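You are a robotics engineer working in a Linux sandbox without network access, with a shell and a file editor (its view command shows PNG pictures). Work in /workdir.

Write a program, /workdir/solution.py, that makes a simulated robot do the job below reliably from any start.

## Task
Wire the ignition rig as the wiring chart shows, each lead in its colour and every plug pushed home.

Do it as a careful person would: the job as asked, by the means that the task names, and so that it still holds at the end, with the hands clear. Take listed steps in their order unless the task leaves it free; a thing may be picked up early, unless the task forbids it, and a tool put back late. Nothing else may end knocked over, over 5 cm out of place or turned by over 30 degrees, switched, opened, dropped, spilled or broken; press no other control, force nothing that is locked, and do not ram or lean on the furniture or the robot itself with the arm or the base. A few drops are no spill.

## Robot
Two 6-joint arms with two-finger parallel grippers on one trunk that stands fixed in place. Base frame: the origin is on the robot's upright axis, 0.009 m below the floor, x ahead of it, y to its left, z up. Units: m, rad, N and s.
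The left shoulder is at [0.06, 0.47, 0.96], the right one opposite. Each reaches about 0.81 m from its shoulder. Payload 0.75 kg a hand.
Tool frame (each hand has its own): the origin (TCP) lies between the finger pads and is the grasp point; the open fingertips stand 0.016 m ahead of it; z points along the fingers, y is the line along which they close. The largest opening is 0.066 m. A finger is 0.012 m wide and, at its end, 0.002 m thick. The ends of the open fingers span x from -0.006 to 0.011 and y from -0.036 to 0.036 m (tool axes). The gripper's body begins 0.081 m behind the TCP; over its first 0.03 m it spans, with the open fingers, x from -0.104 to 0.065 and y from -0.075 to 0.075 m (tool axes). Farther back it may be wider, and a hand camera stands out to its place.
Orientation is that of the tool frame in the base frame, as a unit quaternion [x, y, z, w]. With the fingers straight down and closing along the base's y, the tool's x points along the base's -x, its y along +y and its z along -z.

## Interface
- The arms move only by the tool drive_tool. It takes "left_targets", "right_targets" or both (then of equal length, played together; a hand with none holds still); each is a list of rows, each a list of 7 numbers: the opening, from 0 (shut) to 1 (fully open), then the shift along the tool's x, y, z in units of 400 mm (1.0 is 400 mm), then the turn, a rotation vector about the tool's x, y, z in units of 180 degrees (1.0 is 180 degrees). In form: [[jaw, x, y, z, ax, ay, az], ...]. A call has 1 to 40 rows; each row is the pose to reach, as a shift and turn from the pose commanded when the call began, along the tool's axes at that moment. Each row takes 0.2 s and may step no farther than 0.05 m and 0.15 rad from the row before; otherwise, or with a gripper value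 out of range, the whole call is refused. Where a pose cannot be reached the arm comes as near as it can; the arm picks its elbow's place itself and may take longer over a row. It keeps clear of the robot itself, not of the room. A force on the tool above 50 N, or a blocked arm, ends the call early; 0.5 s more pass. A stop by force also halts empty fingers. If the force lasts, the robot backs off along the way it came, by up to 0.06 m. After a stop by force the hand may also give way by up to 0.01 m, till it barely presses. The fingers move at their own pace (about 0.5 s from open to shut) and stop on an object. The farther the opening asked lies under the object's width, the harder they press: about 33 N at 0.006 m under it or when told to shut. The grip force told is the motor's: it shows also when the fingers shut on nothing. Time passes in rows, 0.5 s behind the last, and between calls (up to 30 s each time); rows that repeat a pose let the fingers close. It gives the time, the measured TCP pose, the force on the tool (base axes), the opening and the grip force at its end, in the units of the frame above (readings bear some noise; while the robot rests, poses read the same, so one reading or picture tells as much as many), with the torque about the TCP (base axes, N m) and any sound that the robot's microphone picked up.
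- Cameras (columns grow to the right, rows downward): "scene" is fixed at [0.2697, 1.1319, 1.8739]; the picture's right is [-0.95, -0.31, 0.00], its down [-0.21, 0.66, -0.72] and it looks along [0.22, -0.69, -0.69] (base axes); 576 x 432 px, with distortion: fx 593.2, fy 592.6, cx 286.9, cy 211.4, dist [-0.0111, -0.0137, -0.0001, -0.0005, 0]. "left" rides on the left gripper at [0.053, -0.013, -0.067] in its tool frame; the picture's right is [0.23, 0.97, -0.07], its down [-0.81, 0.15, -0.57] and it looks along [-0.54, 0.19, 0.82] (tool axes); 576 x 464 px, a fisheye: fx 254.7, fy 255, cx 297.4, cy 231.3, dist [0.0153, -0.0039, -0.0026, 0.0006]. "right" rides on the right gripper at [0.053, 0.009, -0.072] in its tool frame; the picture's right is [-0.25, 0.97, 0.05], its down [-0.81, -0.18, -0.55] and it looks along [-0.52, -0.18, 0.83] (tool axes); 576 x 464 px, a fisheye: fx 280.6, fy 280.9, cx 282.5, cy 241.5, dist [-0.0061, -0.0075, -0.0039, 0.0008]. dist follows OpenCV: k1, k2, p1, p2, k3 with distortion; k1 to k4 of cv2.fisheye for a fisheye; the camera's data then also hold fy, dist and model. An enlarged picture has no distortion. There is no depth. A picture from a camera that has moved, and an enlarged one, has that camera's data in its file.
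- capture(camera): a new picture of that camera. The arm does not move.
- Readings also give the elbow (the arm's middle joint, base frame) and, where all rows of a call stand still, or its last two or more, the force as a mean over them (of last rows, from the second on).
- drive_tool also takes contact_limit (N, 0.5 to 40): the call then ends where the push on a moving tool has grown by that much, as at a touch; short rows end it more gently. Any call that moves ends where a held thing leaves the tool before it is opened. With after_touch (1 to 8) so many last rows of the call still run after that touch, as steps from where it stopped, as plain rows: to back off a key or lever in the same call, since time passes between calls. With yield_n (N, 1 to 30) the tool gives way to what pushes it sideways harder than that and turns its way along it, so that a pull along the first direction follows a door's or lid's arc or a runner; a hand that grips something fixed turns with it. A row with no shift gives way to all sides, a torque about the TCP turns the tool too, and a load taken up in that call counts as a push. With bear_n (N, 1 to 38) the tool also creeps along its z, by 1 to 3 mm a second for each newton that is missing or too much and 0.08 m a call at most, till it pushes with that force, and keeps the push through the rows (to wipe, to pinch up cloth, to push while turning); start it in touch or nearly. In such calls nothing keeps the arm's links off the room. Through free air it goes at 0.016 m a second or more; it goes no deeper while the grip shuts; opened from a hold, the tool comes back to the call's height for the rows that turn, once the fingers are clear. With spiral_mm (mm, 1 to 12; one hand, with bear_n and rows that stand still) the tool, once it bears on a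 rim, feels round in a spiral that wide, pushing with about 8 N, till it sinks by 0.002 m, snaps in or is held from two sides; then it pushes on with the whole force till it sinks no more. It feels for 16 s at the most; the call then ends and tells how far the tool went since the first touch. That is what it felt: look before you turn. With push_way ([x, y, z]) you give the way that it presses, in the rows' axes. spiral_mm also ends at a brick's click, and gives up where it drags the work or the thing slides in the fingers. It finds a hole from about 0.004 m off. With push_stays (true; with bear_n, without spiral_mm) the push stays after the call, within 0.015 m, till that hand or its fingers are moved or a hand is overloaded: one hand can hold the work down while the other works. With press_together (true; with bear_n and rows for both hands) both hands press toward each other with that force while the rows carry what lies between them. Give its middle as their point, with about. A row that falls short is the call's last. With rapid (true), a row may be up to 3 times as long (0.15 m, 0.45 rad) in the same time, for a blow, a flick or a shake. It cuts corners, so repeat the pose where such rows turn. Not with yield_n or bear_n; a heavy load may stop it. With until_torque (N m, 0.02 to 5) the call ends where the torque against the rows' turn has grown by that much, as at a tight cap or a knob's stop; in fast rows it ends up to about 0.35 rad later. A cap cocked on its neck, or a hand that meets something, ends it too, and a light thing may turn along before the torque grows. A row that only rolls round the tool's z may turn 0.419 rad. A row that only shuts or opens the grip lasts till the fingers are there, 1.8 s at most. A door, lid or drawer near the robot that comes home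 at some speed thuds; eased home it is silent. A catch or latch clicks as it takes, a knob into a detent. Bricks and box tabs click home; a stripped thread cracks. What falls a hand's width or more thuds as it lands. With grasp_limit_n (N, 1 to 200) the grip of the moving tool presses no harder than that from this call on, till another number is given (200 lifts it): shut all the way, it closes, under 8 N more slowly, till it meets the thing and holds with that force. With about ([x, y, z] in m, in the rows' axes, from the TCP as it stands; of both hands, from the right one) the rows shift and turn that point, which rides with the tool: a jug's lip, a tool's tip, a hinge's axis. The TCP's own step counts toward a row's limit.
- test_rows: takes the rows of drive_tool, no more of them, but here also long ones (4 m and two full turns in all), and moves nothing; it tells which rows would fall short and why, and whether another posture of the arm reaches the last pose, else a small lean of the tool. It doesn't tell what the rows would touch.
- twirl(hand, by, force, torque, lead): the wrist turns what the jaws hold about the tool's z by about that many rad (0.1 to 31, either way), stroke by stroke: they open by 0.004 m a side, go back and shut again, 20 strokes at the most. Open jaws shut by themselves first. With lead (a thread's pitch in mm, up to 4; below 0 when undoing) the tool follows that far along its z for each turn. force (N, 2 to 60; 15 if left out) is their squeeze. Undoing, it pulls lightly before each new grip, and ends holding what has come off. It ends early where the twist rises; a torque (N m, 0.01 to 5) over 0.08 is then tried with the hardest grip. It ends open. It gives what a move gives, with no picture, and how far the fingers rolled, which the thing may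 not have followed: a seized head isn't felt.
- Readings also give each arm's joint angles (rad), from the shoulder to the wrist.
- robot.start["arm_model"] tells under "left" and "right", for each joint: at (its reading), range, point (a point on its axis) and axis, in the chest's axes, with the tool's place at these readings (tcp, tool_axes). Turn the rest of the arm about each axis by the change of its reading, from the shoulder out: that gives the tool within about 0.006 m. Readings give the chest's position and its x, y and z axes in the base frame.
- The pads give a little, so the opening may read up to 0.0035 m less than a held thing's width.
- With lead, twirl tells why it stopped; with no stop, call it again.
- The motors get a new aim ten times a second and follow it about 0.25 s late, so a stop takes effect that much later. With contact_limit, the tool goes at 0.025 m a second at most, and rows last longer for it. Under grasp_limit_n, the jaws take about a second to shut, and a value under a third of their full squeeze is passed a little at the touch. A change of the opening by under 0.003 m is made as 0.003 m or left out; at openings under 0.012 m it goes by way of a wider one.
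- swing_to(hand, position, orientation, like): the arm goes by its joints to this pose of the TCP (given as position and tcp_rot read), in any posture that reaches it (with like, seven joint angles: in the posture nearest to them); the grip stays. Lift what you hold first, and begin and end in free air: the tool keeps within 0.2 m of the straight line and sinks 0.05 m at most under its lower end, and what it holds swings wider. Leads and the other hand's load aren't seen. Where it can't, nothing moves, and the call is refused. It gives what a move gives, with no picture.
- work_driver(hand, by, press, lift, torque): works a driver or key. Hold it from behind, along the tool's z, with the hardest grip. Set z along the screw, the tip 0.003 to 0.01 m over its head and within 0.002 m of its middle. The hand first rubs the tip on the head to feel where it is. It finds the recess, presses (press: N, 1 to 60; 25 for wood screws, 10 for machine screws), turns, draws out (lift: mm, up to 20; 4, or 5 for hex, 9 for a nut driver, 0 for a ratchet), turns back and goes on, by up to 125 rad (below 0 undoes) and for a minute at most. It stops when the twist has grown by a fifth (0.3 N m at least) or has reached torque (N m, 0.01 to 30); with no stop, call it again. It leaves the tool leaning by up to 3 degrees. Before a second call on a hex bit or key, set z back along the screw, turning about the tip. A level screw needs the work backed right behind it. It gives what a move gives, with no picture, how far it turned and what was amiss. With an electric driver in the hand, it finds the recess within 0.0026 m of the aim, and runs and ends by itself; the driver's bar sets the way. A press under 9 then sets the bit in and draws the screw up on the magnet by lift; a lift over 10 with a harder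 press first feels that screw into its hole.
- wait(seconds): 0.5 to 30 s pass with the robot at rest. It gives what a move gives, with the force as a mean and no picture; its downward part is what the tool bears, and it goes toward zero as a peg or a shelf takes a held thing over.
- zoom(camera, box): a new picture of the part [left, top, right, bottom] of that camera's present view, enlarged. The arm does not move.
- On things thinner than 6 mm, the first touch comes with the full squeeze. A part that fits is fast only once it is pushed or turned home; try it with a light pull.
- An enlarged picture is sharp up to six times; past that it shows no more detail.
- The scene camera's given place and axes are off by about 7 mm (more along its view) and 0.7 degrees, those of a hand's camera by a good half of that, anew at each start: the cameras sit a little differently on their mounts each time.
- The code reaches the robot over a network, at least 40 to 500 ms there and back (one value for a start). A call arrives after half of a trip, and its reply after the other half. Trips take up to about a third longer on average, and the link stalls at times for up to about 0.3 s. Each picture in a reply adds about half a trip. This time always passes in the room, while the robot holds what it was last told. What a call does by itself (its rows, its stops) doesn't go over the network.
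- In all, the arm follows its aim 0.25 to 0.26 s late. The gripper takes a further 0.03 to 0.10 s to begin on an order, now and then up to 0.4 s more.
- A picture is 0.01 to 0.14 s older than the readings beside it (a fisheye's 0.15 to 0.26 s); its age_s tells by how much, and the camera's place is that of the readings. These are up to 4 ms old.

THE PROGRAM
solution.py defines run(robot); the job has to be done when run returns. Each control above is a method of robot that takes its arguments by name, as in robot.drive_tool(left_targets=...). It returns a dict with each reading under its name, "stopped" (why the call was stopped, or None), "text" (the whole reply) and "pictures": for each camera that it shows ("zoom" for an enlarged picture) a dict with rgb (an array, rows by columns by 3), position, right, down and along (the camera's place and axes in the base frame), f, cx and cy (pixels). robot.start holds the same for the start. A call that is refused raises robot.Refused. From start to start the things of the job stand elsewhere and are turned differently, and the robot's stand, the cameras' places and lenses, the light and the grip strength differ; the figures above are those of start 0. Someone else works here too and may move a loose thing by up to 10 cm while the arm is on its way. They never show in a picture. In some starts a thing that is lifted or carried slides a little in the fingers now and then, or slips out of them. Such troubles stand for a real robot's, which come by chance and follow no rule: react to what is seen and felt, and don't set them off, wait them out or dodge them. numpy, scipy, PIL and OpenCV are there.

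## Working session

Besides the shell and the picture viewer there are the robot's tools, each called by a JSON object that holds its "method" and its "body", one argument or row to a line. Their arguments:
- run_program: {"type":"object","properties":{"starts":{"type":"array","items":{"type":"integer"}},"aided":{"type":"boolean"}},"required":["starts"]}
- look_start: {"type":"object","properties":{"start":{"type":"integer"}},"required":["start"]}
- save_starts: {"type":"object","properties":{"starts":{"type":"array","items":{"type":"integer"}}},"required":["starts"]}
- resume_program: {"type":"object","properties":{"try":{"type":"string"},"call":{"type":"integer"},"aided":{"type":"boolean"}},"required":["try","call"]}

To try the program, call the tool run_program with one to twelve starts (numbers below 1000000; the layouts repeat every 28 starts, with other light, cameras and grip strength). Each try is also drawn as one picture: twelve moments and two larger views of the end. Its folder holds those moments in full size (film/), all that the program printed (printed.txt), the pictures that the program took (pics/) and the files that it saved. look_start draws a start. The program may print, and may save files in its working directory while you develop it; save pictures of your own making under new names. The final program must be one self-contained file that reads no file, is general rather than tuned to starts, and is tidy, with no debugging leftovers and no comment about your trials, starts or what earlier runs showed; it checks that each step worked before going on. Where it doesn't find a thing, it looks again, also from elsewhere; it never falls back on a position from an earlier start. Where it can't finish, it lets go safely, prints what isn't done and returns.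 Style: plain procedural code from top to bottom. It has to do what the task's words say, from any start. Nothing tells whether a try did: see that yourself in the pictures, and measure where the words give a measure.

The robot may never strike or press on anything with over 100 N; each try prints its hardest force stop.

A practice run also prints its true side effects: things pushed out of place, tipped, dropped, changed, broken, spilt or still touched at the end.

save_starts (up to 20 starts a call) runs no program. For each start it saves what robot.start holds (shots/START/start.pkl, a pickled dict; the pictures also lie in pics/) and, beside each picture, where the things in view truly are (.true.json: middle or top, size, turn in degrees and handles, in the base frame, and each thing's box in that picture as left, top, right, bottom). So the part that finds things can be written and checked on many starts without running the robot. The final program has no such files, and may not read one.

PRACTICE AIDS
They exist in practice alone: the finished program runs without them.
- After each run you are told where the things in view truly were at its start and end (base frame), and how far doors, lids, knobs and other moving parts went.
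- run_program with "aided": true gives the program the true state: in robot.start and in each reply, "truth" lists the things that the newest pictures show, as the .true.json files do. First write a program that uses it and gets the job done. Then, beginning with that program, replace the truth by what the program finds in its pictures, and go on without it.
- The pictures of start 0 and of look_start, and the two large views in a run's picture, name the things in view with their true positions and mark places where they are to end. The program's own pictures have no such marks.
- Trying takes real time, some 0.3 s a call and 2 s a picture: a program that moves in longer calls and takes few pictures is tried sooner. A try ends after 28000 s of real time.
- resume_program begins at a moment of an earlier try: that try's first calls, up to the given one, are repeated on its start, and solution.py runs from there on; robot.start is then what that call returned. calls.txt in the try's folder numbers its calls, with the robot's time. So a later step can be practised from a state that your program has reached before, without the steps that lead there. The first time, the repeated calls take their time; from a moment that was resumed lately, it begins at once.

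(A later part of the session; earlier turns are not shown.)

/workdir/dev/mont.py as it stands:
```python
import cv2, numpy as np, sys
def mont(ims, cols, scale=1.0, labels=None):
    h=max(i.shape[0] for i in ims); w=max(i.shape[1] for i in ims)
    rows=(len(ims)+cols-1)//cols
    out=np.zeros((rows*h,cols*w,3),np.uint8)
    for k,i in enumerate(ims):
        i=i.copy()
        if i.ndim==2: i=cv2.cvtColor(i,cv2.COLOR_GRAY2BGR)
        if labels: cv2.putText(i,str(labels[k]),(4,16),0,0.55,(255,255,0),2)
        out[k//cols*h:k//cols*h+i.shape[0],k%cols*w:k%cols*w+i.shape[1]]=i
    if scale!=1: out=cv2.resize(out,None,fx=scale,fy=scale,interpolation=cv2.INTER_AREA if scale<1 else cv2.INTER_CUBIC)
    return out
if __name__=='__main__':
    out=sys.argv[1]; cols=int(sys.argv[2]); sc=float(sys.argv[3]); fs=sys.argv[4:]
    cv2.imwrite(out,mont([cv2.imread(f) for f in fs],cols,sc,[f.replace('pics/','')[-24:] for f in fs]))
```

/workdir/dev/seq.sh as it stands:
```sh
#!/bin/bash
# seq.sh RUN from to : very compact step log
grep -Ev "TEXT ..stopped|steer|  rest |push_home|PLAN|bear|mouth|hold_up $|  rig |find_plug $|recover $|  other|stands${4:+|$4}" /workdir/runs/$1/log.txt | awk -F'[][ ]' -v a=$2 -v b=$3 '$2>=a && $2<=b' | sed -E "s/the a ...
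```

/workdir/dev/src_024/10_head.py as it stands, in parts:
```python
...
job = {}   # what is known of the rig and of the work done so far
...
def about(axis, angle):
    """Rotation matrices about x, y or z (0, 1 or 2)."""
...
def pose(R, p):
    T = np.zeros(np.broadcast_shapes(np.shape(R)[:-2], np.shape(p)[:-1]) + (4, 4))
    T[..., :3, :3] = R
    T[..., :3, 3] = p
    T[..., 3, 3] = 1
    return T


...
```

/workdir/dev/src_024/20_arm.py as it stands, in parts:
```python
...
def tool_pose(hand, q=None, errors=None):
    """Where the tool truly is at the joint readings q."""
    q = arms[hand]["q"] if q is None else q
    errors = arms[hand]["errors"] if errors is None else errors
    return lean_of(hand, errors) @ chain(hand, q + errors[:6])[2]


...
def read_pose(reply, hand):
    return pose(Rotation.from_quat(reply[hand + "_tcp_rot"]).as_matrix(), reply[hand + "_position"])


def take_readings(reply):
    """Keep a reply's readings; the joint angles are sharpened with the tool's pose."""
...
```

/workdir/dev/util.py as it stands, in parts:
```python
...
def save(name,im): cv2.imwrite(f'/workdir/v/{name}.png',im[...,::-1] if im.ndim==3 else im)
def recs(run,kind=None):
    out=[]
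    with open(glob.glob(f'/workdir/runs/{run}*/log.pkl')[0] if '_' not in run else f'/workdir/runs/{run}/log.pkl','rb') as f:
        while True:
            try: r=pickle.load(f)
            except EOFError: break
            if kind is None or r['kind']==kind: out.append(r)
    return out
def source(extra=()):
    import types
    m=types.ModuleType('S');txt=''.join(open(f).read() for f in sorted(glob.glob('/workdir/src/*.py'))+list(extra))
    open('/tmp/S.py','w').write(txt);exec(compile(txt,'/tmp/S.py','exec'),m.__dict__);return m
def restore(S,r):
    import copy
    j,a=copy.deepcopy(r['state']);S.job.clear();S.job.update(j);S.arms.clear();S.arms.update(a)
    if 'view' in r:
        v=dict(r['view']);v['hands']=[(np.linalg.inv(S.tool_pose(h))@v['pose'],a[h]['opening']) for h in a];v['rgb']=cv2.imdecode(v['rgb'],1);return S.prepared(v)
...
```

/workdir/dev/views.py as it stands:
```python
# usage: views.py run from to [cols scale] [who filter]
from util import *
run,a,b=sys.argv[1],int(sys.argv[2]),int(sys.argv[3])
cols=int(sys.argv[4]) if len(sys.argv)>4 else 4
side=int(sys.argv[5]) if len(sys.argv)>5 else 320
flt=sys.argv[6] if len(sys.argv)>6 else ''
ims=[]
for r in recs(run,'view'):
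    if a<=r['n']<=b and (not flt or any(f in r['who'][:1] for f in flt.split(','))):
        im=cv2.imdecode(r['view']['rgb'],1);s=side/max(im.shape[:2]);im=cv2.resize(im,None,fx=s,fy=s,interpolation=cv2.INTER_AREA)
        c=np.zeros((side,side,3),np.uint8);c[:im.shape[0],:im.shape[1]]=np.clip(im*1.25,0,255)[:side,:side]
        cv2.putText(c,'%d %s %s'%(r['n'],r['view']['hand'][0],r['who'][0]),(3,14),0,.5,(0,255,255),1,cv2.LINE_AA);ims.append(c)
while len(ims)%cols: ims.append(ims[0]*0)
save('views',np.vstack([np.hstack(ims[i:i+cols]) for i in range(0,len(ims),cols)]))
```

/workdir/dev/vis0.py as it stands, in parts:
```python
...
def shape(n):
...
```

```bash
cd /workdir/dev && python3 - <<'E'
from util import *
a=cv2.imread('/workdir/runs/024_start138/film/05_465s.png');print(a.shape)
h,w=a.shape[:2]
a=cv2.resize(a[int(.25*h):int(.75*h),int(.35*w):int(.35*w)+int(.5*h)],(500,500),interpolation=cv2.INTER_CUBIC)
ims=[np.clip(a[...,::-1]*1.5,0,255).astype(np.uint8)]
for r in recs('024_start138','view'):
    if r['n'] in(149,156):
        ims.append(cv2.resize(np.clip(cv2.imdecode(r['view']['rgb'],1)*1.2,0,255).astype(np.uint8),(500,500)))
save('a',np.hstack(ims))
S=source()
R=recs('024_start138')
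for r in R:
    if r['kind']=='mark' and r['n']<=146: restore(S,r)
    if r['kind']=='call' and 156<=r['n']<=170:
        p=r['reply'];T=S.read_pose(p,'right');Ri=np.linalg.inv(S.pose(S.about(2,S.job['rig'][3]),S.job['rig'][:3]))
        T=Ri@T
        print(r['n'],r['name'],T[:3,3].round(3),'z',T[:3,2].round(2),'x',T[:3,0].round(2),p['right_wrist_force'],p['right_opening'])
E
```

```text
(400, 640, 3)
157 drive_tool [-0.001  0.12   0.122] z [ 0.63  0.35 -0.69] x [-0.61 -0.32 -0.72] [1.0, -0.6, 8.9] 0.0198
158 drive_tool [-0.001  0.12   0.122] z [ 0.63  0.35 -0.69] x [-0.62 -0.32 -0.72] [-9.2, -7.7, -0.3] 0.0198
159 drive_tool [-0.001  0.12   0.122] z [ 0.63  0.35 -0.69] x [-0.62 -0.32 -0.72] [-2.4, -2.0, -0.3] 0.0288
160 drive_tool [-0.046  0.095  0.169] z [ 0.63  0.35 -0.7 ] x [-0.62 -0.32 -0.72] [11.2, 10.2, -2.5] 0.0288
161 drive_tool [-0.097  0.028  0.144] z [ 0.49  0.16 -0.86] x [-0.74 -0.44 -0.51] [-3.4, -3.0, -1.9] 0.0288
162 swing_to [-0.097  0.029  0.145] z [ 0.49  0.16 -0.86] x [-0.74 -0.44 -0.51] [-0.8, -0.4, -2.6] 0.0288
163 wait [-0.097  0.029  0.145] z [ 0.49  0.16 -0.86] x [-0.74 -0.44 -0.51] [1.4, 2.0, -3.6] 0.0288
164 drive_tool [-0.097  0.029  0.145] z [ 0.49  0.16 -0.86] x [-0.74 -0.44 -0.51] [2.1, 2.7, -2.6] 0.0288
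165 drive_tool [-0.097  0.029  0.145] z [ 0.49  0.16 -0.86] x [-0.74 -0.44 -0.51] [3.0, 2.2, -1.6] 0.0288
166 drive_tool [-0.097  0.029  0.145] z [ 0.49  0.16 -0.86] x [-0.74 -0.44 -0.51] [2.3, 1.6, -2.1] 0.0288
167 drive_tool [-0.097  0.03   0.145] z [ 0.49  0.17 -0.85] x [-0.74 -0.44 -0.51] [6.6, 5.7, -2.6] 0.0387
168 drive_tool [-0.108  0.027  0.141] z [ 0.49  0.15 -0.86] x [-0.72 -0.48 -0.49] [4.5, 1.9, -3.9] 0.0387
169 swing_to [-0.106  0.028  0.142] z [ 0.49  0.16 -0.86] x [-0.72 -0.48 -0.5 ] [6.2, 4.1, -4.4] 0.0387
170 wait [-0.106  0.028  0.142] z [ 0.49  0.16 -0.86] x [-0.72 -0.48 -0.5 ] [5.5, 2.3, -5.0] 0.0387
```

View /workdir/v/a.png

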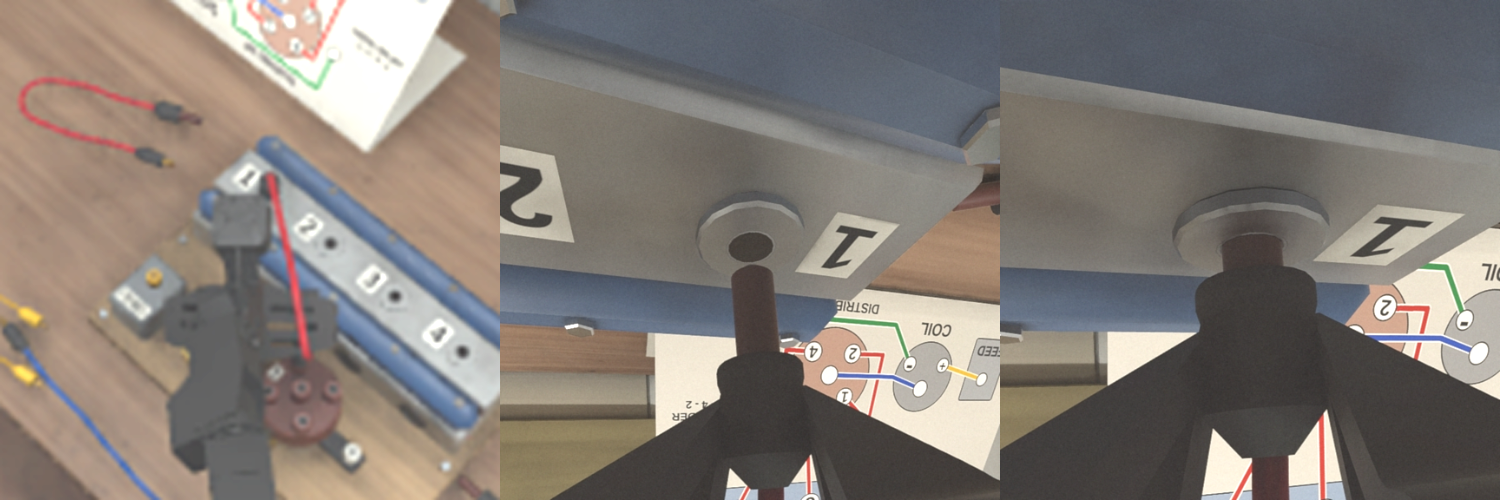

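```bash
cd /workdir && grep PLAN runs/024_start115/log.txt | head -1; dev/seq.sh 024_start115 270 345; echo; dev/seq.sh 024_start115 600 720 | head -40
```

```text
[40 103s r105] PLAN red r:far right tower 65, l:cylinder 3 48 | red r:near left tower 65, l:cylinder 2 48 | red l:far left tower 58, l:cylinder 1 48 | blue r:centre tower 72, l:coil tower 65 | red r:near right tower 72, r:cylinder 4 48 | yellow l:coil plus 65, l:feed 65 | green l:coil minus 65, r:points 65
[272] hangs off red -26.8 -14.9 -16.6
[284] hold L 0.88 phi 62.8 short open 15.4 bite 7.4 ps 17.6 7.2
[284] bring_both L far L tower
[286] plug_in L far L tower
[288] hold L 0.76 phi 58.5 short open 16.0 bite 14.5 ps 16.8 0.2
[294] hold L 0.70 phi 57.6 short open 16.3 bite 14.9 ps 16.7 -0.3
[296] hold L 0.70 phi 57.2 short open 16.3 bite 15.0 ps 16.7 -0.3
[298] hold L 0.72 phi 56.0 short open 16.3 bite 15.1 ps 16.7 -0.4
[300] hold L 0.60 phi 56.5 short open 16.3 bite 14.9 ps 16.8 -0.2
[301] TEXT [heard: snap]
[306] TROUBLE STOP 9 (L hand): 50 N [plug_in, seat, travel, follow, move, send, send]
[310] TROUBLE STOP 6 (L hand): 50 N [recover, let_go, draw_back, move, send, send]
[318] TROUBLE STOP 5 (L hand): 50 N [recover, let_go, draw_back, move, send, send]
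[322] hold R phi 103.5 long open 10.2 bite 9.7 ps -19.3 4.0
[322] hand_over L
[325] TROUBLE the R arm fell short [hand_over, travel, follow, move]
[329] hold R phi 103.5 long open 10.2 bite 9.7 ps -19.3 4.0
[329] hand_over L
[331] hold R phi 103.5 long open 10.2 bite 9.7 ps -19.3 4.0
[339] hold L 0.79 phi 47.5 long open 21.1 bite 13.7 ps 17.8 0.9
[342] hold L 0.83 phi 47.3 long open 21.1 bite 13.9 ps 17.8 0.6
[343] plug_in L cylinder 1
[345] hold L 0.78 phi 47.0 long open 22.7 bite 14.1 ps 17.7 0.4

[602] hold R 0.59 phi 48.0 long open 20.5 bite 14.0 ps 16.9 0.6
[605] hold R 0.84 phi 43.0 long open 21.1 bite 12.1 ps 17.4 2.3
[607] plug_in R cylinder 4
[609] hold R 0.83 phi 47.1 long open 22.4 bite 14.1 ps 16.7 0.5
[618] hold R 0.70 phi 47.0 long open 22.7 bite 14.2 ps 16.7 0.4
[620] hold R 0.68 phi 46.7 long open 22.4 bite 14.3 ps 16.7 0.2
[622] hold R 0.66 phi 46.7 long open 22.4 bite 14.3 ps 16.7 0.2
[624] hold R 0.62 phi 46.9 long open 22.4 bite 14.4 ps 16.7 0.2
[626] hold R 0.58 phi 47.2 long open 22.4 bite 14.5 ps 16.7 0.1
[628] hold R 0.57 phi 47.6 long open 22.4 bite 14.5 ps 16.7 0.1
[630] hold R 0.58 phi 47.8 long open 22.4 bite 14.5 ps 16.7 0.1
[632] hold R 0.56 phi 47.9 long open 22.4 bite 14.5 ps 16.7 0.1
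[634] hold R 0.58 phi 48.0 long open 22.1 bite 15.0 ps 16.4 -0.4
[636] hold R 0.62 phi 48.4 long open 21.8 bite 15.0 ps 16.3 -0.4
[638] hold R 0.63 phi 48.6 long open 21.8 bite 15.0 ps 16.2 -0.4
[640] hold R 0.63 phi 49.0 long open 21.8 bite 14.9 ps 16.2 -0.3
[642] hold R 0.62 phi 49.2 long open 21.8 bite 15.0 ps 16.1 -0.3
[644] hold R 0.62 phi 49.4 long open 21.8 bite 14.9 ps 16.1 -0.3
[644] TROUBLE the plug does not go home in the cylinder 4 [plug_in, seat]
[649] hold R 0.60 phi 49.6 long open 21.8 bite 15.0 ps 15.9 -0.3
[649] draw_out R cylinder 4
[654] hold R 0.60 phi 49.6 long open 21.8 bite 15.0 ps 15.9 -0.4
[654] draw_out R cylinder 4
[659] hold R 0.64 phi 49.7 long open 21.8 bite 15.0 ps 15.8 -0.4
[659] draw_out R cylinder 4
[664] hold R 0.60 phi 49.8 long open 21.8 bite 15.0 ps 15.7 -0.4
[664] draw_out R cylinder 4
[669] hold R 0.62 phi 49.5 long open 21.8 bite 15.1 ps 15.6 -0.4
[669] draw_out R cylinder 4
[674] hold R 0.61 phi 49.5 long open 21.8 bite 15.0 ps 15.6 -0.4
[674] draw_out R cylinder 4
[679] hold R 0.63 phi 49.6 long open 21.8 bite 15.1 ps 15.5 -0.4
[679] draw_out R cylinder 4
[684] hold R 0.61 phi 49.6 long open 21.8 bite 15.1 ps 15.5 -0.4
[684] draw_out R cylinder 4
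[684] lay_down R
[684] TROUBLE row 1 steps farther than a row can; nothing moved [lay_down, travel_to_best, follow, move, send, send, f, 
[684] lay_down R
[684] TROUBLE row 1 steps farther than a row can; nothing moved [lay_down, travel_to_best, follow, move, send, send, f, 
[684] lay_down R
```

View /workdir/runs/024_start115/film.png

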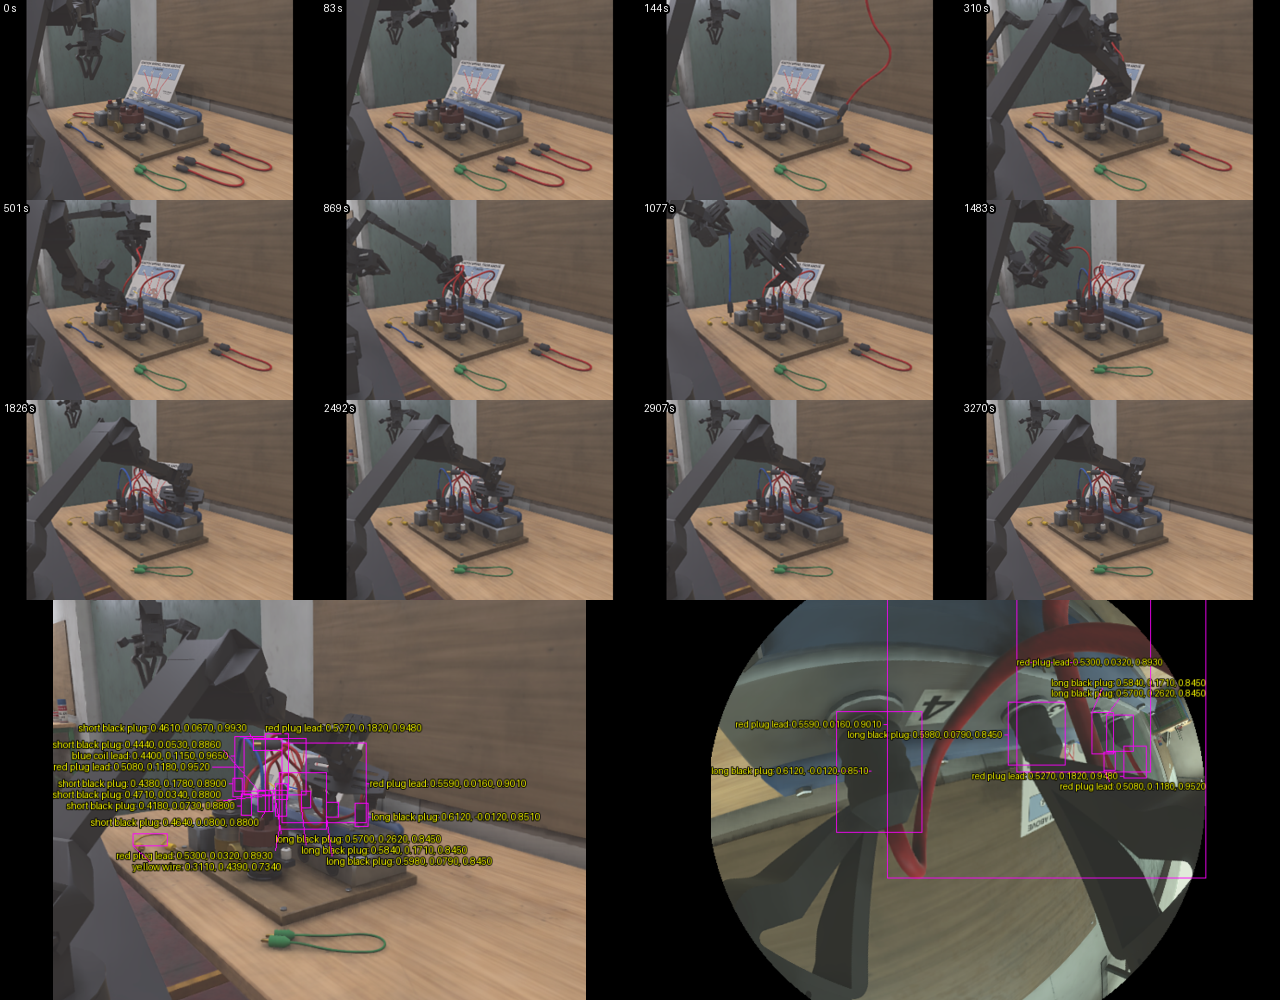

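```bash
cd /workdir && awk -F'[][ ]' '$2>=606 && $2<=650' runs/024_start115/log.txt | grep -E "bear|steer" | cut -c1-110 | sed -E 's/ [0-9]+s r[0-9]+//'; dev/seq.sh 024_start115 540 602; cd dev; python3 views.py 024_start115 590 622 5 300
```

```text
[608]   steer 8.0 -> -1.7 2.3 9.4 F -16.1 -11.9 -0.4
[611]   steer 5.0 -> -0.9 1.1 6.1 F 15.0 12.5 -1.1
[612]   steer 3.5 -> 0.8 -1.7 2.5 F 4.6 3.8 0.8
[613]   steer 2.5 -> 0.2 -1.0 2.4 F -10.8 -7.3 1.7
[614]   steer 2.0 -> -0.4 -0.6 1.1 F -1.1 -0.3 2.3
[615]   steer -3.0 -> 0.3 -0.8 -1.3 F 1.3 0.4 3.8
[616]   bear 1.5 -> -0.1 -0.1 -3.2 F -2.1 -0.5 5.7 tilt -0.0 0.2
[617]   bear 7 -> 0.5 0.4 -10.1 F 2.7 4.2 7.6 tilt 0.1 -0.0
[619]   bear 9 -> 0.2 -0.4 -18.8 F 10.8 6.7 10.7 tilt -0.1 -0.2
[621]   bear 11 -> 0.2 0.2 -20.8 F 4.4 2.5 16.6 tilt 0.1 0.1
[623]   bear 11 -> -0.3 0.0 -23.7 F 5.3 2.1 16.3 tilt -0.0 0.1
[625]   bear 11 -> 0.4 0.1 -25.0 F 1.7 0.2 17.4 tilt 0.2 0.1
[627]   bear 11 -> 0.2 0.3 -25.4 F 1.5 0.3 18.2 tilt 0.1 0.0
[629]   bear 13 -> 0.1 0.3 -25.6 F 2.8 0.4 19.8 tilt -0.0 -0.1
[631]   bear 15 -> 0.2 0.2 -26.5 F 3.8 2.0 22.2 tilt -0.0 0.1
[633]   bear 17 -> 0.6 0.2 -26.7 F 3.6 1.9 23.0 tilt 0.0 -0.2
[635]   bear 19 -> 0.2 0.2 -26.7 F -0.3 -2.4 26.5 tilt -0.0 0.2
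[637]   bear 21 -> 0.0 0.1 -26.7 F -7.8 -4.5 28.7 tilt 0.0 -0.0
[639]   bear 25 -> 0.3 0.2 -26.9 F -0.1 -2.1 34.0 tilt -0.0 0.1
[641]   bear 29 -> 0.2 0.2 -26.9 F -0.3 -2.3 37.9 tilt -0.1 -0.0
[643]   bear 33 -> 0.5 0.3 -27.0 F 8.5 4.6 43.1 tilt -0.1 0.0
[649] TROUBLE row 1 steps farther than a row can; nothing moved ['recover', 'draw_out', 'bear', 's
[541] hold L phi 101.7 long open 10.2 bite 10.1 ps -17.8 3.4
[541] take_hanging R
[543] hold_up L
[548] hold L phi 101.7 long open 10.2 bite 10.1 ps -17.8 3.4
[552] hangs off red -29.4 13.5 -13.5
[564] hold R 0.85 phi 71.6 short open 16.0 bite 13.7 ps 17.7 0.4
[564] bring_both R near R tower
[566] plug_in R near R tower
[568] hold R 0.83 phi 71.6 short open 17.0 bite 13.7 ps 17.7 0.4
[574] hold R 0.84 phi 71.4 short open 17.0 bite 13.7 ps 17.7 0.4
[576] hold R 0.74 phi 70.4 short open 17.0 bite 13.7 ps 17.7 0.4
[578] hold R 0.80 phi 72.2 short open 17.0 bite 13.5 ps 17.6 0.5
[580] hold R 0.83 phi 73.6 short open 17.0 bite 13.3 ps 17.5 0.7
[581] TEXT [heard: snap]
[586] hand_over R
[589] hold L phi 101.7 long open 10.2 bite 10.1 ps -17.8 3.4
[602] hold R 0.59 phi 48.0 long open 20.5 bite 14.0 ps 16.9 0.6
```

View /workdir/v/views.png

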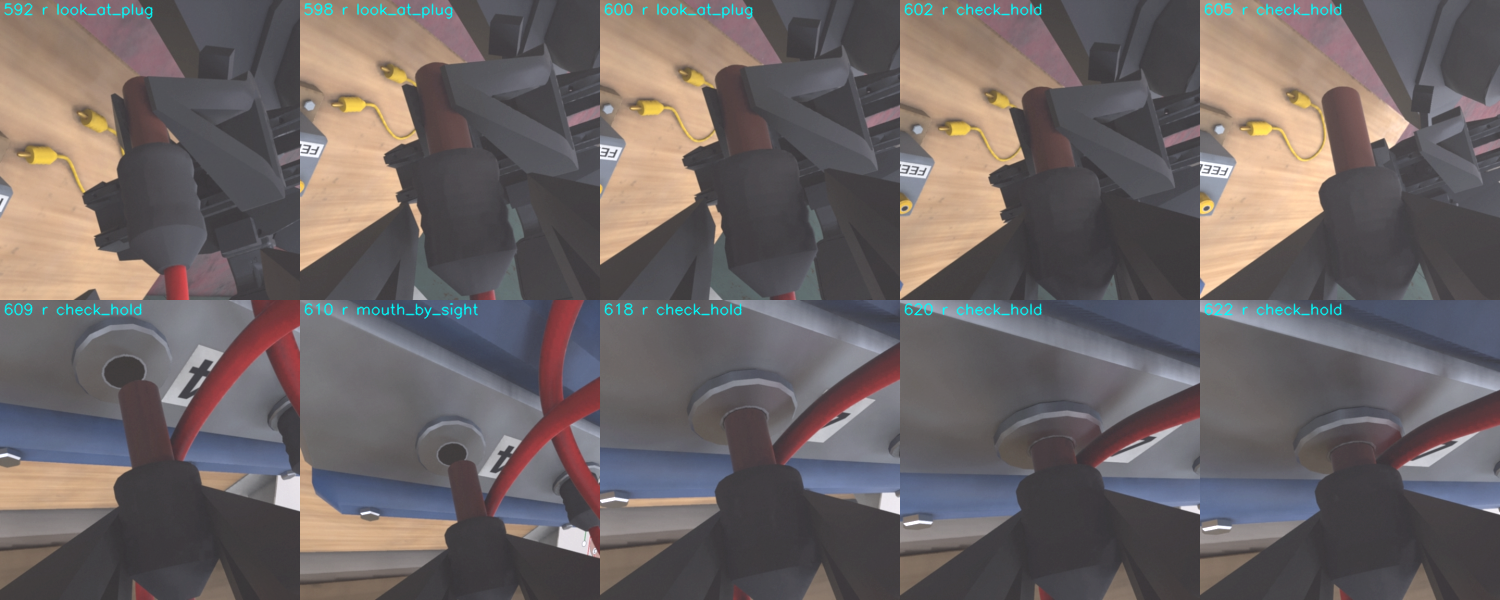

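```bash
cd /workdir/dev && cat > path.py <<'E'
# path.py RUN a b hand : tool poses in the rig's frame
from util import *
S=source();run,a,b,h=sys.argv[1],int(sys.argv[2]),int(sys.argv[3]),sys.argv[4]
last=None
for r in recs(run):
    if r['kind']=='mark' and r['n']<=a: restore(S,r)
    if r['kind']=='call' and a<=r['n']<=b:
        p=r['reply'];S.take_readings(p);T=np.linalg.inv(S.pose(S.about(2,S.job['rig'][3]),S.job['rig'][:3]))@S.tool_pose(h)
        if last is None or np.abs(T-last).max()>.004: print(r['n'],(T[:3,3]*1000).round().astype(int),'z',T[:3,2].round(2),'x',T[:3,0].round(2),np.round(p[h+'_wrist_force']).astype(int),round(p[h+'_opening']*1000))
        last=T
E
python3 path.py 024_start115 301 326 left; echo; python3 path.py 024_start115 301 326 right; cd ..; echo 134; grep PLAN runs/024_start134/log.txt | head -1; dev/seq.sh 024_start134 318 360; cd dev; python3 path.py 024_start134 329 351 left; echo; python3 path.py 024_start134 329 351 right
```

```text
301 [-133  -24  159] z [ 0.4  -0.73 -0.55] x [-0.28  0.48 -0.83] [ 2 -4  9] 16
303 [-133  -23  159] z [ 0.39 -0.73 -0.56] x [-0.28  0.48 -0.83] [ 1  0 -3] 25
304 [-167   23  193] z [ 0.38 -0.73 -0.57] x [-0.28  0.49 -0.82] [  7 -10  -7] 25
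305 [-225   36  183] z [ 0.16 -0.8  -0.58] x [-0.35  0.51 -0.79] [-2 -4 -1] 25
308 [-229   34  183] z [ 0.16 -0.8  -0.58] x [-0.35  0.51 -0.79] [ 0 -2 -2] 35
309 [-261   52  173] z [ 0.07 -0.77 -0.63] x [-0.37  0.57 -0.74] [ 3 -7 -3] 35
310 [-262   51  172] z [ 0.06 -0.77 -0.63] x [-0.37  0.57 -0.73] [ 2 -4 -4] 35
312 [-264   51  171] z [ 0.06 -0.77 -0.64] x [-0.37  0.58 -0.73] [ 0 -3 -2] 45
313 [-288   64  168] z [-0.01 -0.75 -0.66] x [-0.39  0.62 -0.69] [ 5 -9 -4] 45
314 [-289   64  166] z [-0.02 -0.74 -0.67] x [-0.39  0.62 -0.68] [ 3 -6 -4] 45
316 [-291   63  164] z [-0.03 -0.74 -0.67] x [-0.39  0.62 -0.68] [ 2 -6 -4] 55
317 [-310   74  166] z [-0.1  -0.72 -0.69] x [-0.4   0.66 -0.63] [  5 -10  -4] 55
321 [-304  123  215] z [-0.11 -0.72 -0.68] x [-0.41  0.66 -0.63] [ 6 -5 -2] 65
322 [-213  333  369] z [ 0.  0. -1.] x [-0.99  0.14  0.  ] [-6  1 -5] 65

301 [-289  -44  314] z [ 0.17  0.35 -0.92] x [-0.41 -0.82 -0.39] [ -6 -12  -5] 10
305 [-300  -27  321] z [ 0.18  0.39 -0.9 ] x [-0.38 -0.82 -0.43] [ 0  1 -1] 10
309 [-307  -22  321] z [ 0.17  0.4  -0.9 ] x [-0.37 -0.82 -0.43] [-4 -5 -4] 10
313 [-316  -15  323] z [ 0.16  0.41 -0.9 ] x [-0.35 -0.82 -0.44] [-2 -2 -3] 10
317 [-321   -9  325] z [ 0.16  0.42 -0.89] x [-0.34 -0.82 -0.45] [-2 -1 -3] 10
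324 [-323  -65  319] z [ 0.72  0.35 -0.6 ] x [-0.68  0.2  -0.7 ] [ 3 10  1] 10
325 [-323  -66  318] z [ 0.72  0.34 -0.6 ] x [-0.68  0.2  -0.7 ] [ 0 -3 -2] 10
134
[39 94s r111] PLAN red r:far right tower 65, l:cylinder 3 48 | red r:near left tower 65, l:cylinder 2 48 | red l:far left tower 58, l:cylinder 1 48 | blue r:centre tower 72, l:coil tower 65 | red r:near right tower 72, r:cylinder 4 48 | yellow l:coil plus 65, l:feed 65 | green l:coil minus 65, r:points 65
[319] hold L 0.84 phi 57.7 short open 16.7 bite 15.7 ps 15.8 -1.0
[326] hold L 0.83 phi 56.7 short open 16.7 bite 15.6 ps 15.8 -0.9
[328] hold L 0.85 phi 54.2 short open 16.7 bite 15.9 ps 15.7 -1.2
[329] TEXT [heard: snap]
[334] TROUBLE STOP 7 (L hand): 59 N [plug_in, seat, travel, follow, move, send, send]
[338] hold R phi 101.9 long open 9.9 bite 9.2 ps -18.4 4.3
[338] hand_over L
[339] hold R phi 101.9 long open 9.9 bite 9.2 ps -18.4 4.3
[347] hold L 0.74 phi 48.5 long open 20.1 bite 15.6 ps 17.7 -0.9
[350] TROUBLE the R arm fell short [hand_over, let_go, draw_back, move]
[355] hold L 0.83 phi 45.5 long open 19.8 bite 15.2 ps 17.7 -0.7
[356] plug_in L cylinder 1
[358] hold L 0.89 phi 47.4 long open 21.7 bite 15.8 ps 17.7 -1.3
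329 [-134  -22  159] z [ 0.22 -0.78 -0.59] x [-0.18  0.57 -0.8 ] [ 2 -6  5] 16
330 [-134  -22  159] z [ 0.22 -0.78 -0.59] x [-0.17  0.56 -0.81] [ 2 -1  1] 16
332 [-149   32  200] z [ 0.21 -0.78 -0.59] x [-0.17  0.56 -0.81] [ 7 -7 -5] 25
333 [-150  110  217] z [ 0.05 -0.79 -0.61] x [-0.37  0.55 -0.75] [-2  1  3] 25
334 [-152  109  216] z [ 0.04 -0.79 -0.61] x [-0.37  0.56 -0.74] [-3 -1 -2] 25
337 [-155  163  259] z [ 0.04 -0.79 -0.61] x [-0.36  0.56 -0.75] [ 0  0 -6] 35
338 [-154  290  363] z [-0. -0. -1.] x [-0.97  0.25  0.  ] [-6  2 -6] 35
340 [-202  221  298] z [-0.49 -0.54 -0.68] x [-0.5   0.82 -0.28] [ 1 -1  4] 35
341 [-248  152  232] z [-0.48 -0.88  0.02] x [-0.51  0.26 -0.82] [2 2 2] 35
344 [-277  102  237] z [-0.48 -0.88 -0.  ] x [-0.49  0.27 -0.83] [ 1  1 -6] 35

329 [-315   74  196] z [ 0.63  0.33 -0.7 ] x [-0.61 -0.34 -0.71] [-1 -4  2] 10
333 [-311   82  219] z [ 0.65  0.37 -0.66] x [-0.58 -0.33 -0.75] [0 2 2] 10
349 [-353   58  286] z [ 0.67  0.4  -0.62] x [-0.54 -0.31 -0.78] [ 2 15  0] 22
```

```bash
cd /workdir; echo 119; grep PLAN runs/024_start119/log.txt | head -1; dev/seq.sh 024_start119 480 530; cd dev; python3 path.py 024_start119 510 530 left; echo; python3 path.py 024_start119 510 530 right; cd ..; echo 116;  grep PLAN runs/024_start116/log.txt | head -1; dev/seq.sh 024_start116 320 375; cd dev;  python3 path.py 024_start116 332 352 left; echo; python3 path.py 024_start116 332 352 right
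```

```text
119
[40 100s r103] PLAN red l:near left tower 65, r:cylinder 2 48 | red r:far left tower 65, l:cylinder 1 48 | blue r:centre tower 65, l:coil tower 65 | red r:far right tower 65, r:cylinder 3 48 | red r:near right tower 65, r:cylinder 4 48 | yellow r:coil plus 65, l:feed 65 | green l:coil minus 65, r:points 65
[481] hold R 0.67 phi 65.4 short open 14.4 bite 15.1 ps 18.3 -0.7
[487] hold R 0.61 phi 60.5 short open 14.5 bite 31.7 ps 10.0 -17.1
[489] hold R 0.68 phi 61.3 short open 14.5 bite 38.1 ps 6.0 -23.5
[491] hold R 0.56 phi 63.5 short open 14.5 bite 42.0 ps 8.4 -27.4
[493] hold R 0.43 phi 63.5 short open 14.5 bite 42.0 ps 8.4 -27.4
[494] TEXT [heard: snap]
[495] hold R 0.47 phi 63.5 short open 14.5 bite 42.0 ps 8.4 -27.4
[497] hold R 0.55 phi 43.4 short open 14.5 bite 48.2 ps -2.7 -33.7
[499] hold R 0.65 phi 47.3 short open 14.2 bite 44.6 ps -0.4 -30.0
[501] hold R 0.58 phi 49.6 short open 14.2 bite 47.2 ps 1.3 -32.5
[503] hold R 0.46 phi 49.6 short open 14.1 bite 47.2 ps 1.3 -32.5
[505] hold R 0.64 phi 49.8 short open 14.1 bite 45.4 ps 1.4 -30.8
[507] hold R 0.57 phi 49.0 short open 14.1 bite 45.4 ps 0.3 -30.7
[509] hold R 0.54 phi 49.0 short open 14.1 bite 45.4 ps 0.3 -30.7
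[511] hold R 0.64 phi 53.4 short open 14.1 bite 43.5 ps 5.6 -28.8
[513] hold R 0.59 phi 54.4 short open 14.1 bite 42.9 ps 4.4 -28.2
[515] hold R 0.66 phi 51.0 short open 14.1 bite 44.8 ps 1.9 -30.1
[517] hold R 0.60 phi 52.6 short open 14.0 bite 44.6 ps 1.7 -29.9
[520] hold L phi 103.5 long open 8.7 bite 9.1 ps -20.2 4.5
[521] hold R 0.66 phi 53.5 short open 14.1 bite 45.0 ps 0.5 -30.3
[521] let_hang 
[524] TROUBLE STOP 11 (R hand): 50 N [let_hang, travel, follow, move, send, send]
[524] let_hang 
[524] TROUBLE no clear way was found for the arms [let_hang, travel, follow]
[524] lay_down L
[528] lay_down R
[528] hold_up R
[528] TROUBLE there is no room to hold a lead up [lay_down, hold_up, travel_to_best, best_of]
510 [-149   72  280] z [ 0.18 -0.7  -0.69] x [-0.16  0.68 -0.72] [-7  6 -1] 9
518 [-150   72  280] z [ 0.17 -0.7  -0.7 ] x [-0.16  0.68 -0.72] [-2  3 -1] 9
522 [-160   61  310] z [ 0.18 -0.71 -0.68] x [-0.42  0.57 -0.71] [ 4 -4  3] 9
523 [-161   61  309] z [ 0.18 -0.71 -0.68] x [-0.42  0.57 -0.7 ] [-1  1 -1] 9
525 [-157  149  186] z [ 0.02 -0.24 -0.97] x [-0.92  0.37 -0.11] [-12   9  -1] 9
526 [-208  104   98] z [ 0.02  0.   -1.  ] x [-0.99  0.12 -0.02] [0 6 5] 9
527 [-213   99   95] z [ 0.01  0.   -1.  ] x [-0.99  0.13 -0.01] [2 0 4] 28
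528 [-213   97  166] z [ 0.02  0.   -1.  ] x [-0.99  0.13 -0.02] [ 0  2 -5] 28

510 [-116  -60  141] z [-0.37  0.66 -0.66] x [ 0.29 -0.59 -0.75] [ -6 -20  35] 14
512 [-117  -60  141] z [-0.37  0.7  -0.61] x [ 0.28 -0.54 -0.79] [-10 -19  33] 14
514 [-117  -60  141] z [-0.37  0.71 -0.6 ] x [ 0.28 -0.53 -0.8 ] [-14 -20  36] 14
516 [-116  -60  141] z [-0.37  0.69 -0.62] x [ 0.27 -0.56 -0.79] [-10 -20  44] 14
518 [-117  -60  141] z [-0.37  0.69 -0.62] x [ 0.27 -0.56 -0.79] [1 0 1] 14
522 [-117  -60  144] z [-0.35  0.62 -0.7 ] x [ 0.2  -0.68 -0.71] [ 1  2 -2] 15
530 [ -91 -102  192] z [-0.36  0.62 -0.7 ] x [ 0.2  -0.68 -0.71] [-2  0 -7] 35
116
[40 105s r118] PLAN red r:far right tower 65, l:cylinder 3 48 | red r:near left tower 65, l:cylinder 2 48 | red l:far left tower 58, l:cylinder 1 48 | blue r:centre tower 72, l:coil tower 65 | red l:near right tower 65, r:cylinder 4 43 | yellow l:coil plus 65, l:feed 65 | green l:coil minus 65, r:points 65
[322] hangs off red -31.8 -15.3 -19.1
[334] hold L 0.83 phi 61.3 short open 14.8 bite 9.8 ps 18.8 4.8
[334] bring_both L far L tower
[337] TROUBLE the R arm fell short [bring_both, travel_to_best, follow, move]
[339] hold L 0.87 phi 61.5 short open 14.8 bite 9.6 ps 18.8 5.0
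[339] hold R phi 103.4 long open 10.4 bite 8.8 ps -19.1 4.8
[339] bring_both L far L tower
[341] TROUBLE the R arm fell short [bring_both, travel_to_best, follow, move]
[343] hold L 0.80 phi 61.5 short open 14.8 bite 9.4 ps 18.8 5.2
[343] hold R phi 103.4 long open 10.4 bite 8.8 ps -19.1 4.8
[343] bring_both L far L tower
[345] TROUBLE the R arm fell short [bring_both, travel_to_best, follow, move]
[347] hold L 0.89 phi 61.6 short open 14.8 bite 9.3 ps 18.9 5.3
[347] hold R phi 103.4 long open 10.1 bite 8.8 ps -19.1 4.8
[347] bring_both L far L tower
[349] plug_in L far L tower
[351] hold L 0.80 phi 58.3 short open 15.5 bite 14.7 ps 17.4 0.0
[357] hold L 0.75 phi 57.2 short open 15.5 bite 15.0 ps 17.3 -0.3
[359] hold L 0.75 phi 57.6 short open 15.5 bite 14.0 ps 17.7 0.7
[361] hold L 0.65 phi 56.5 short open 15.5 bite 14.6 ps 17.5 0.1
[362] TEXT [heard: snap]
[366] hand_over L
[368] hold R phi 103.4 long open 10.1 bite 8.8 ps -19.1 4.8
332 [-334 -156  186] z [-0.08 -0.91 -0.42] x [-0.54  0.39 -0.74] [-3  6  4] 25
335 [-303   28  220] z [ 0.19 -0.86 -0.47] x [-0.36  0.39 -0.85] [ 6 -6 -2] 15
336 [-148   18  210] z [ 0.39 -0.77 -0.5 ] x [-0.2   0.45 -0.87] [-9 11  1] 15
337 [-145   17  214] z [ 0.4  -0.78 -0.49] x [-0.21  0.44 -0.87] [-6  6  2] 15
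340 [-145   15  217] z [ 0.4  -0.78 -0.48] x [-0.21  0.43 -0.88] [-1  4 -7] 15
341 [-145   15  218] z [ 0.4  -0.78 -0.48] x [-0.22  0.43 -0.88] [ 1  3 -4] 15
344 [-149   14  216] z [ 0.4  -0.78 -0.48] x [-0.21  0.43 -0.88] [ 4  0 -5] 15
348 [-102   78  176] z [ 0.39 -0.79 -0.48] x [-0.21  0.43 -0.88] [-7  1  2] 15
349 [-147   13  219] z [ 0.4  -0.78 -0.47] x [-0.22  0.42 -0.88] [ 2  1 -4] 15
350 [-131  -17  181] z [ 0.4  -0.78 -0.48] x [-0.21  0.43 -0.88] [-5  7  2] 16

332 [-345 -173  503] z [-0.43  0.83 -0.37] x [-0.67 -0.01  0.74] [6 6 2] 10
335 [-348 -114  466] z [-0.06  0.6  -0.8 ] x [-0.98  0.11  0.16] [ -6 -10 -10] 10
336 [-289   24  196] z [ 0.59  0.42 -0.7 ] x [-0.56 -0.41 -0.72] [  1 -18   2] 10
337 [-284   22  196] z [ 0.59  0.41 -0.69] x [-0.56 -0.41 -0.72] [2 6 0] 10
338 [-284   21  195] z [ 0.59  0.41 -0.7 ] x [-0.57 -0.41 -0.72] [ 0 -2 -2] 10
340 [-286   25  195] z [ 0.58  0.42 -0.7 ] x [-0.57 -0.4  -0.72] [  2 -10   1] 10
341 [-283   23  195] z [ 0.59  0.41 -0.7 ] x [-0.57 -0.4  -0.72] [ 1  5 -1] 10
344 [-289   25  193] z [ 0.58  0.42 -0.7 ] x [-0.57 -0.41 -0.71] [ 7 10 -1] 10
345 [-287   23  193] z [ 0.58  0.41 -0.7 ] x [-0.57 -0.41 -0.71] [ 0 -3  0] 10
348 [-291  -64  191] z [ 0.39  0.35 -0.85] x [-0.51 -0.68 -0.52] [ 4 12 -2] 10
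349 [-310  -61  252] z [ 0.14  0.36 -0.92] x [-0.33 -0.86 -0.39] [-2 -2 -5] 10
```

```bash
cd /workdir/dev && cat > pick.py <<'E'
# pick.py side cols RUN:n,n RUN:n ...
from util import *
side,cols=int(sys.argv[1]),int(sys.argv[2]);ims=[]
for a in sys.argv[3:]:
    run,ns=a.split(':');ns=[int(x) for x in ns.split(',')];V=[r for r in recs(run) if r['kind'] in('view','shot')]
    for n in ns:
        r=min(V,key=lambda r:abs(r['n']-n))
        im=cv2.imdecode(r['view']['rgb'],1);s=side/max(im.shape[:2]);im=cv2.resize(im,None,fx=s,fy=s,interpolation=cv2.INTER_AREA)
        c=np.zeros((side,side,3),np.uint8);c[:im.shape[0],:im.shape[1]]=np.clip(im*1.3,0,255)[:side,:side]
        cv2.putText(c,'%s %d %s %s'%(run[9:],r['n'],r['view']['hand'][0],r['who'][0]),(3,14),0,.5,(0,255,255),1,cv2.LINE_AA);ims.append(c)
while len(ims)%cols: ims.append(ims[0]*0)
save('views',np.vstack([np.hstack(ims[i:i+cols]) for i in range(0,len(ims),cols)]))
E
python3 pick.py 300 5 024_start116:321,324,339,352,370 024_start134:320,342 024_start115:271,289,333 024_start119:481,482,487,489,521; ls /workdir/runs/024_start{116,134,119}/film | tr '\n' ' '
```

```text
/workdir/runs/024_start116/film: 00_0s.png 01_54s.png 02_97s.png 03_178s.png 04_295s.png 05_496s.png 06_690s.png 07_958s.png 08_1182s.png 09_1459s.png 10_1709s.png 11_2085s.png  /workdir/runs/024_start119/film: 00_0s.png 01_75s.png 02_141s.png 03_316s.png 04_619s.png 05_954s.png 06_1177s.png 07_1609s.png 08_2213s.png 09_2873s.png 10_3186s.png 11_3544s.png  /workdir/runs/024_start134/film: 00_0s.png 01_41s.png 02_109s.png 03_177s.png 04_259s.png 05_411s.png 06_574s.png 07_905s.png 08_1064s.png 09_1249s.png 10_1542s.png 11_1802s.png 
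```

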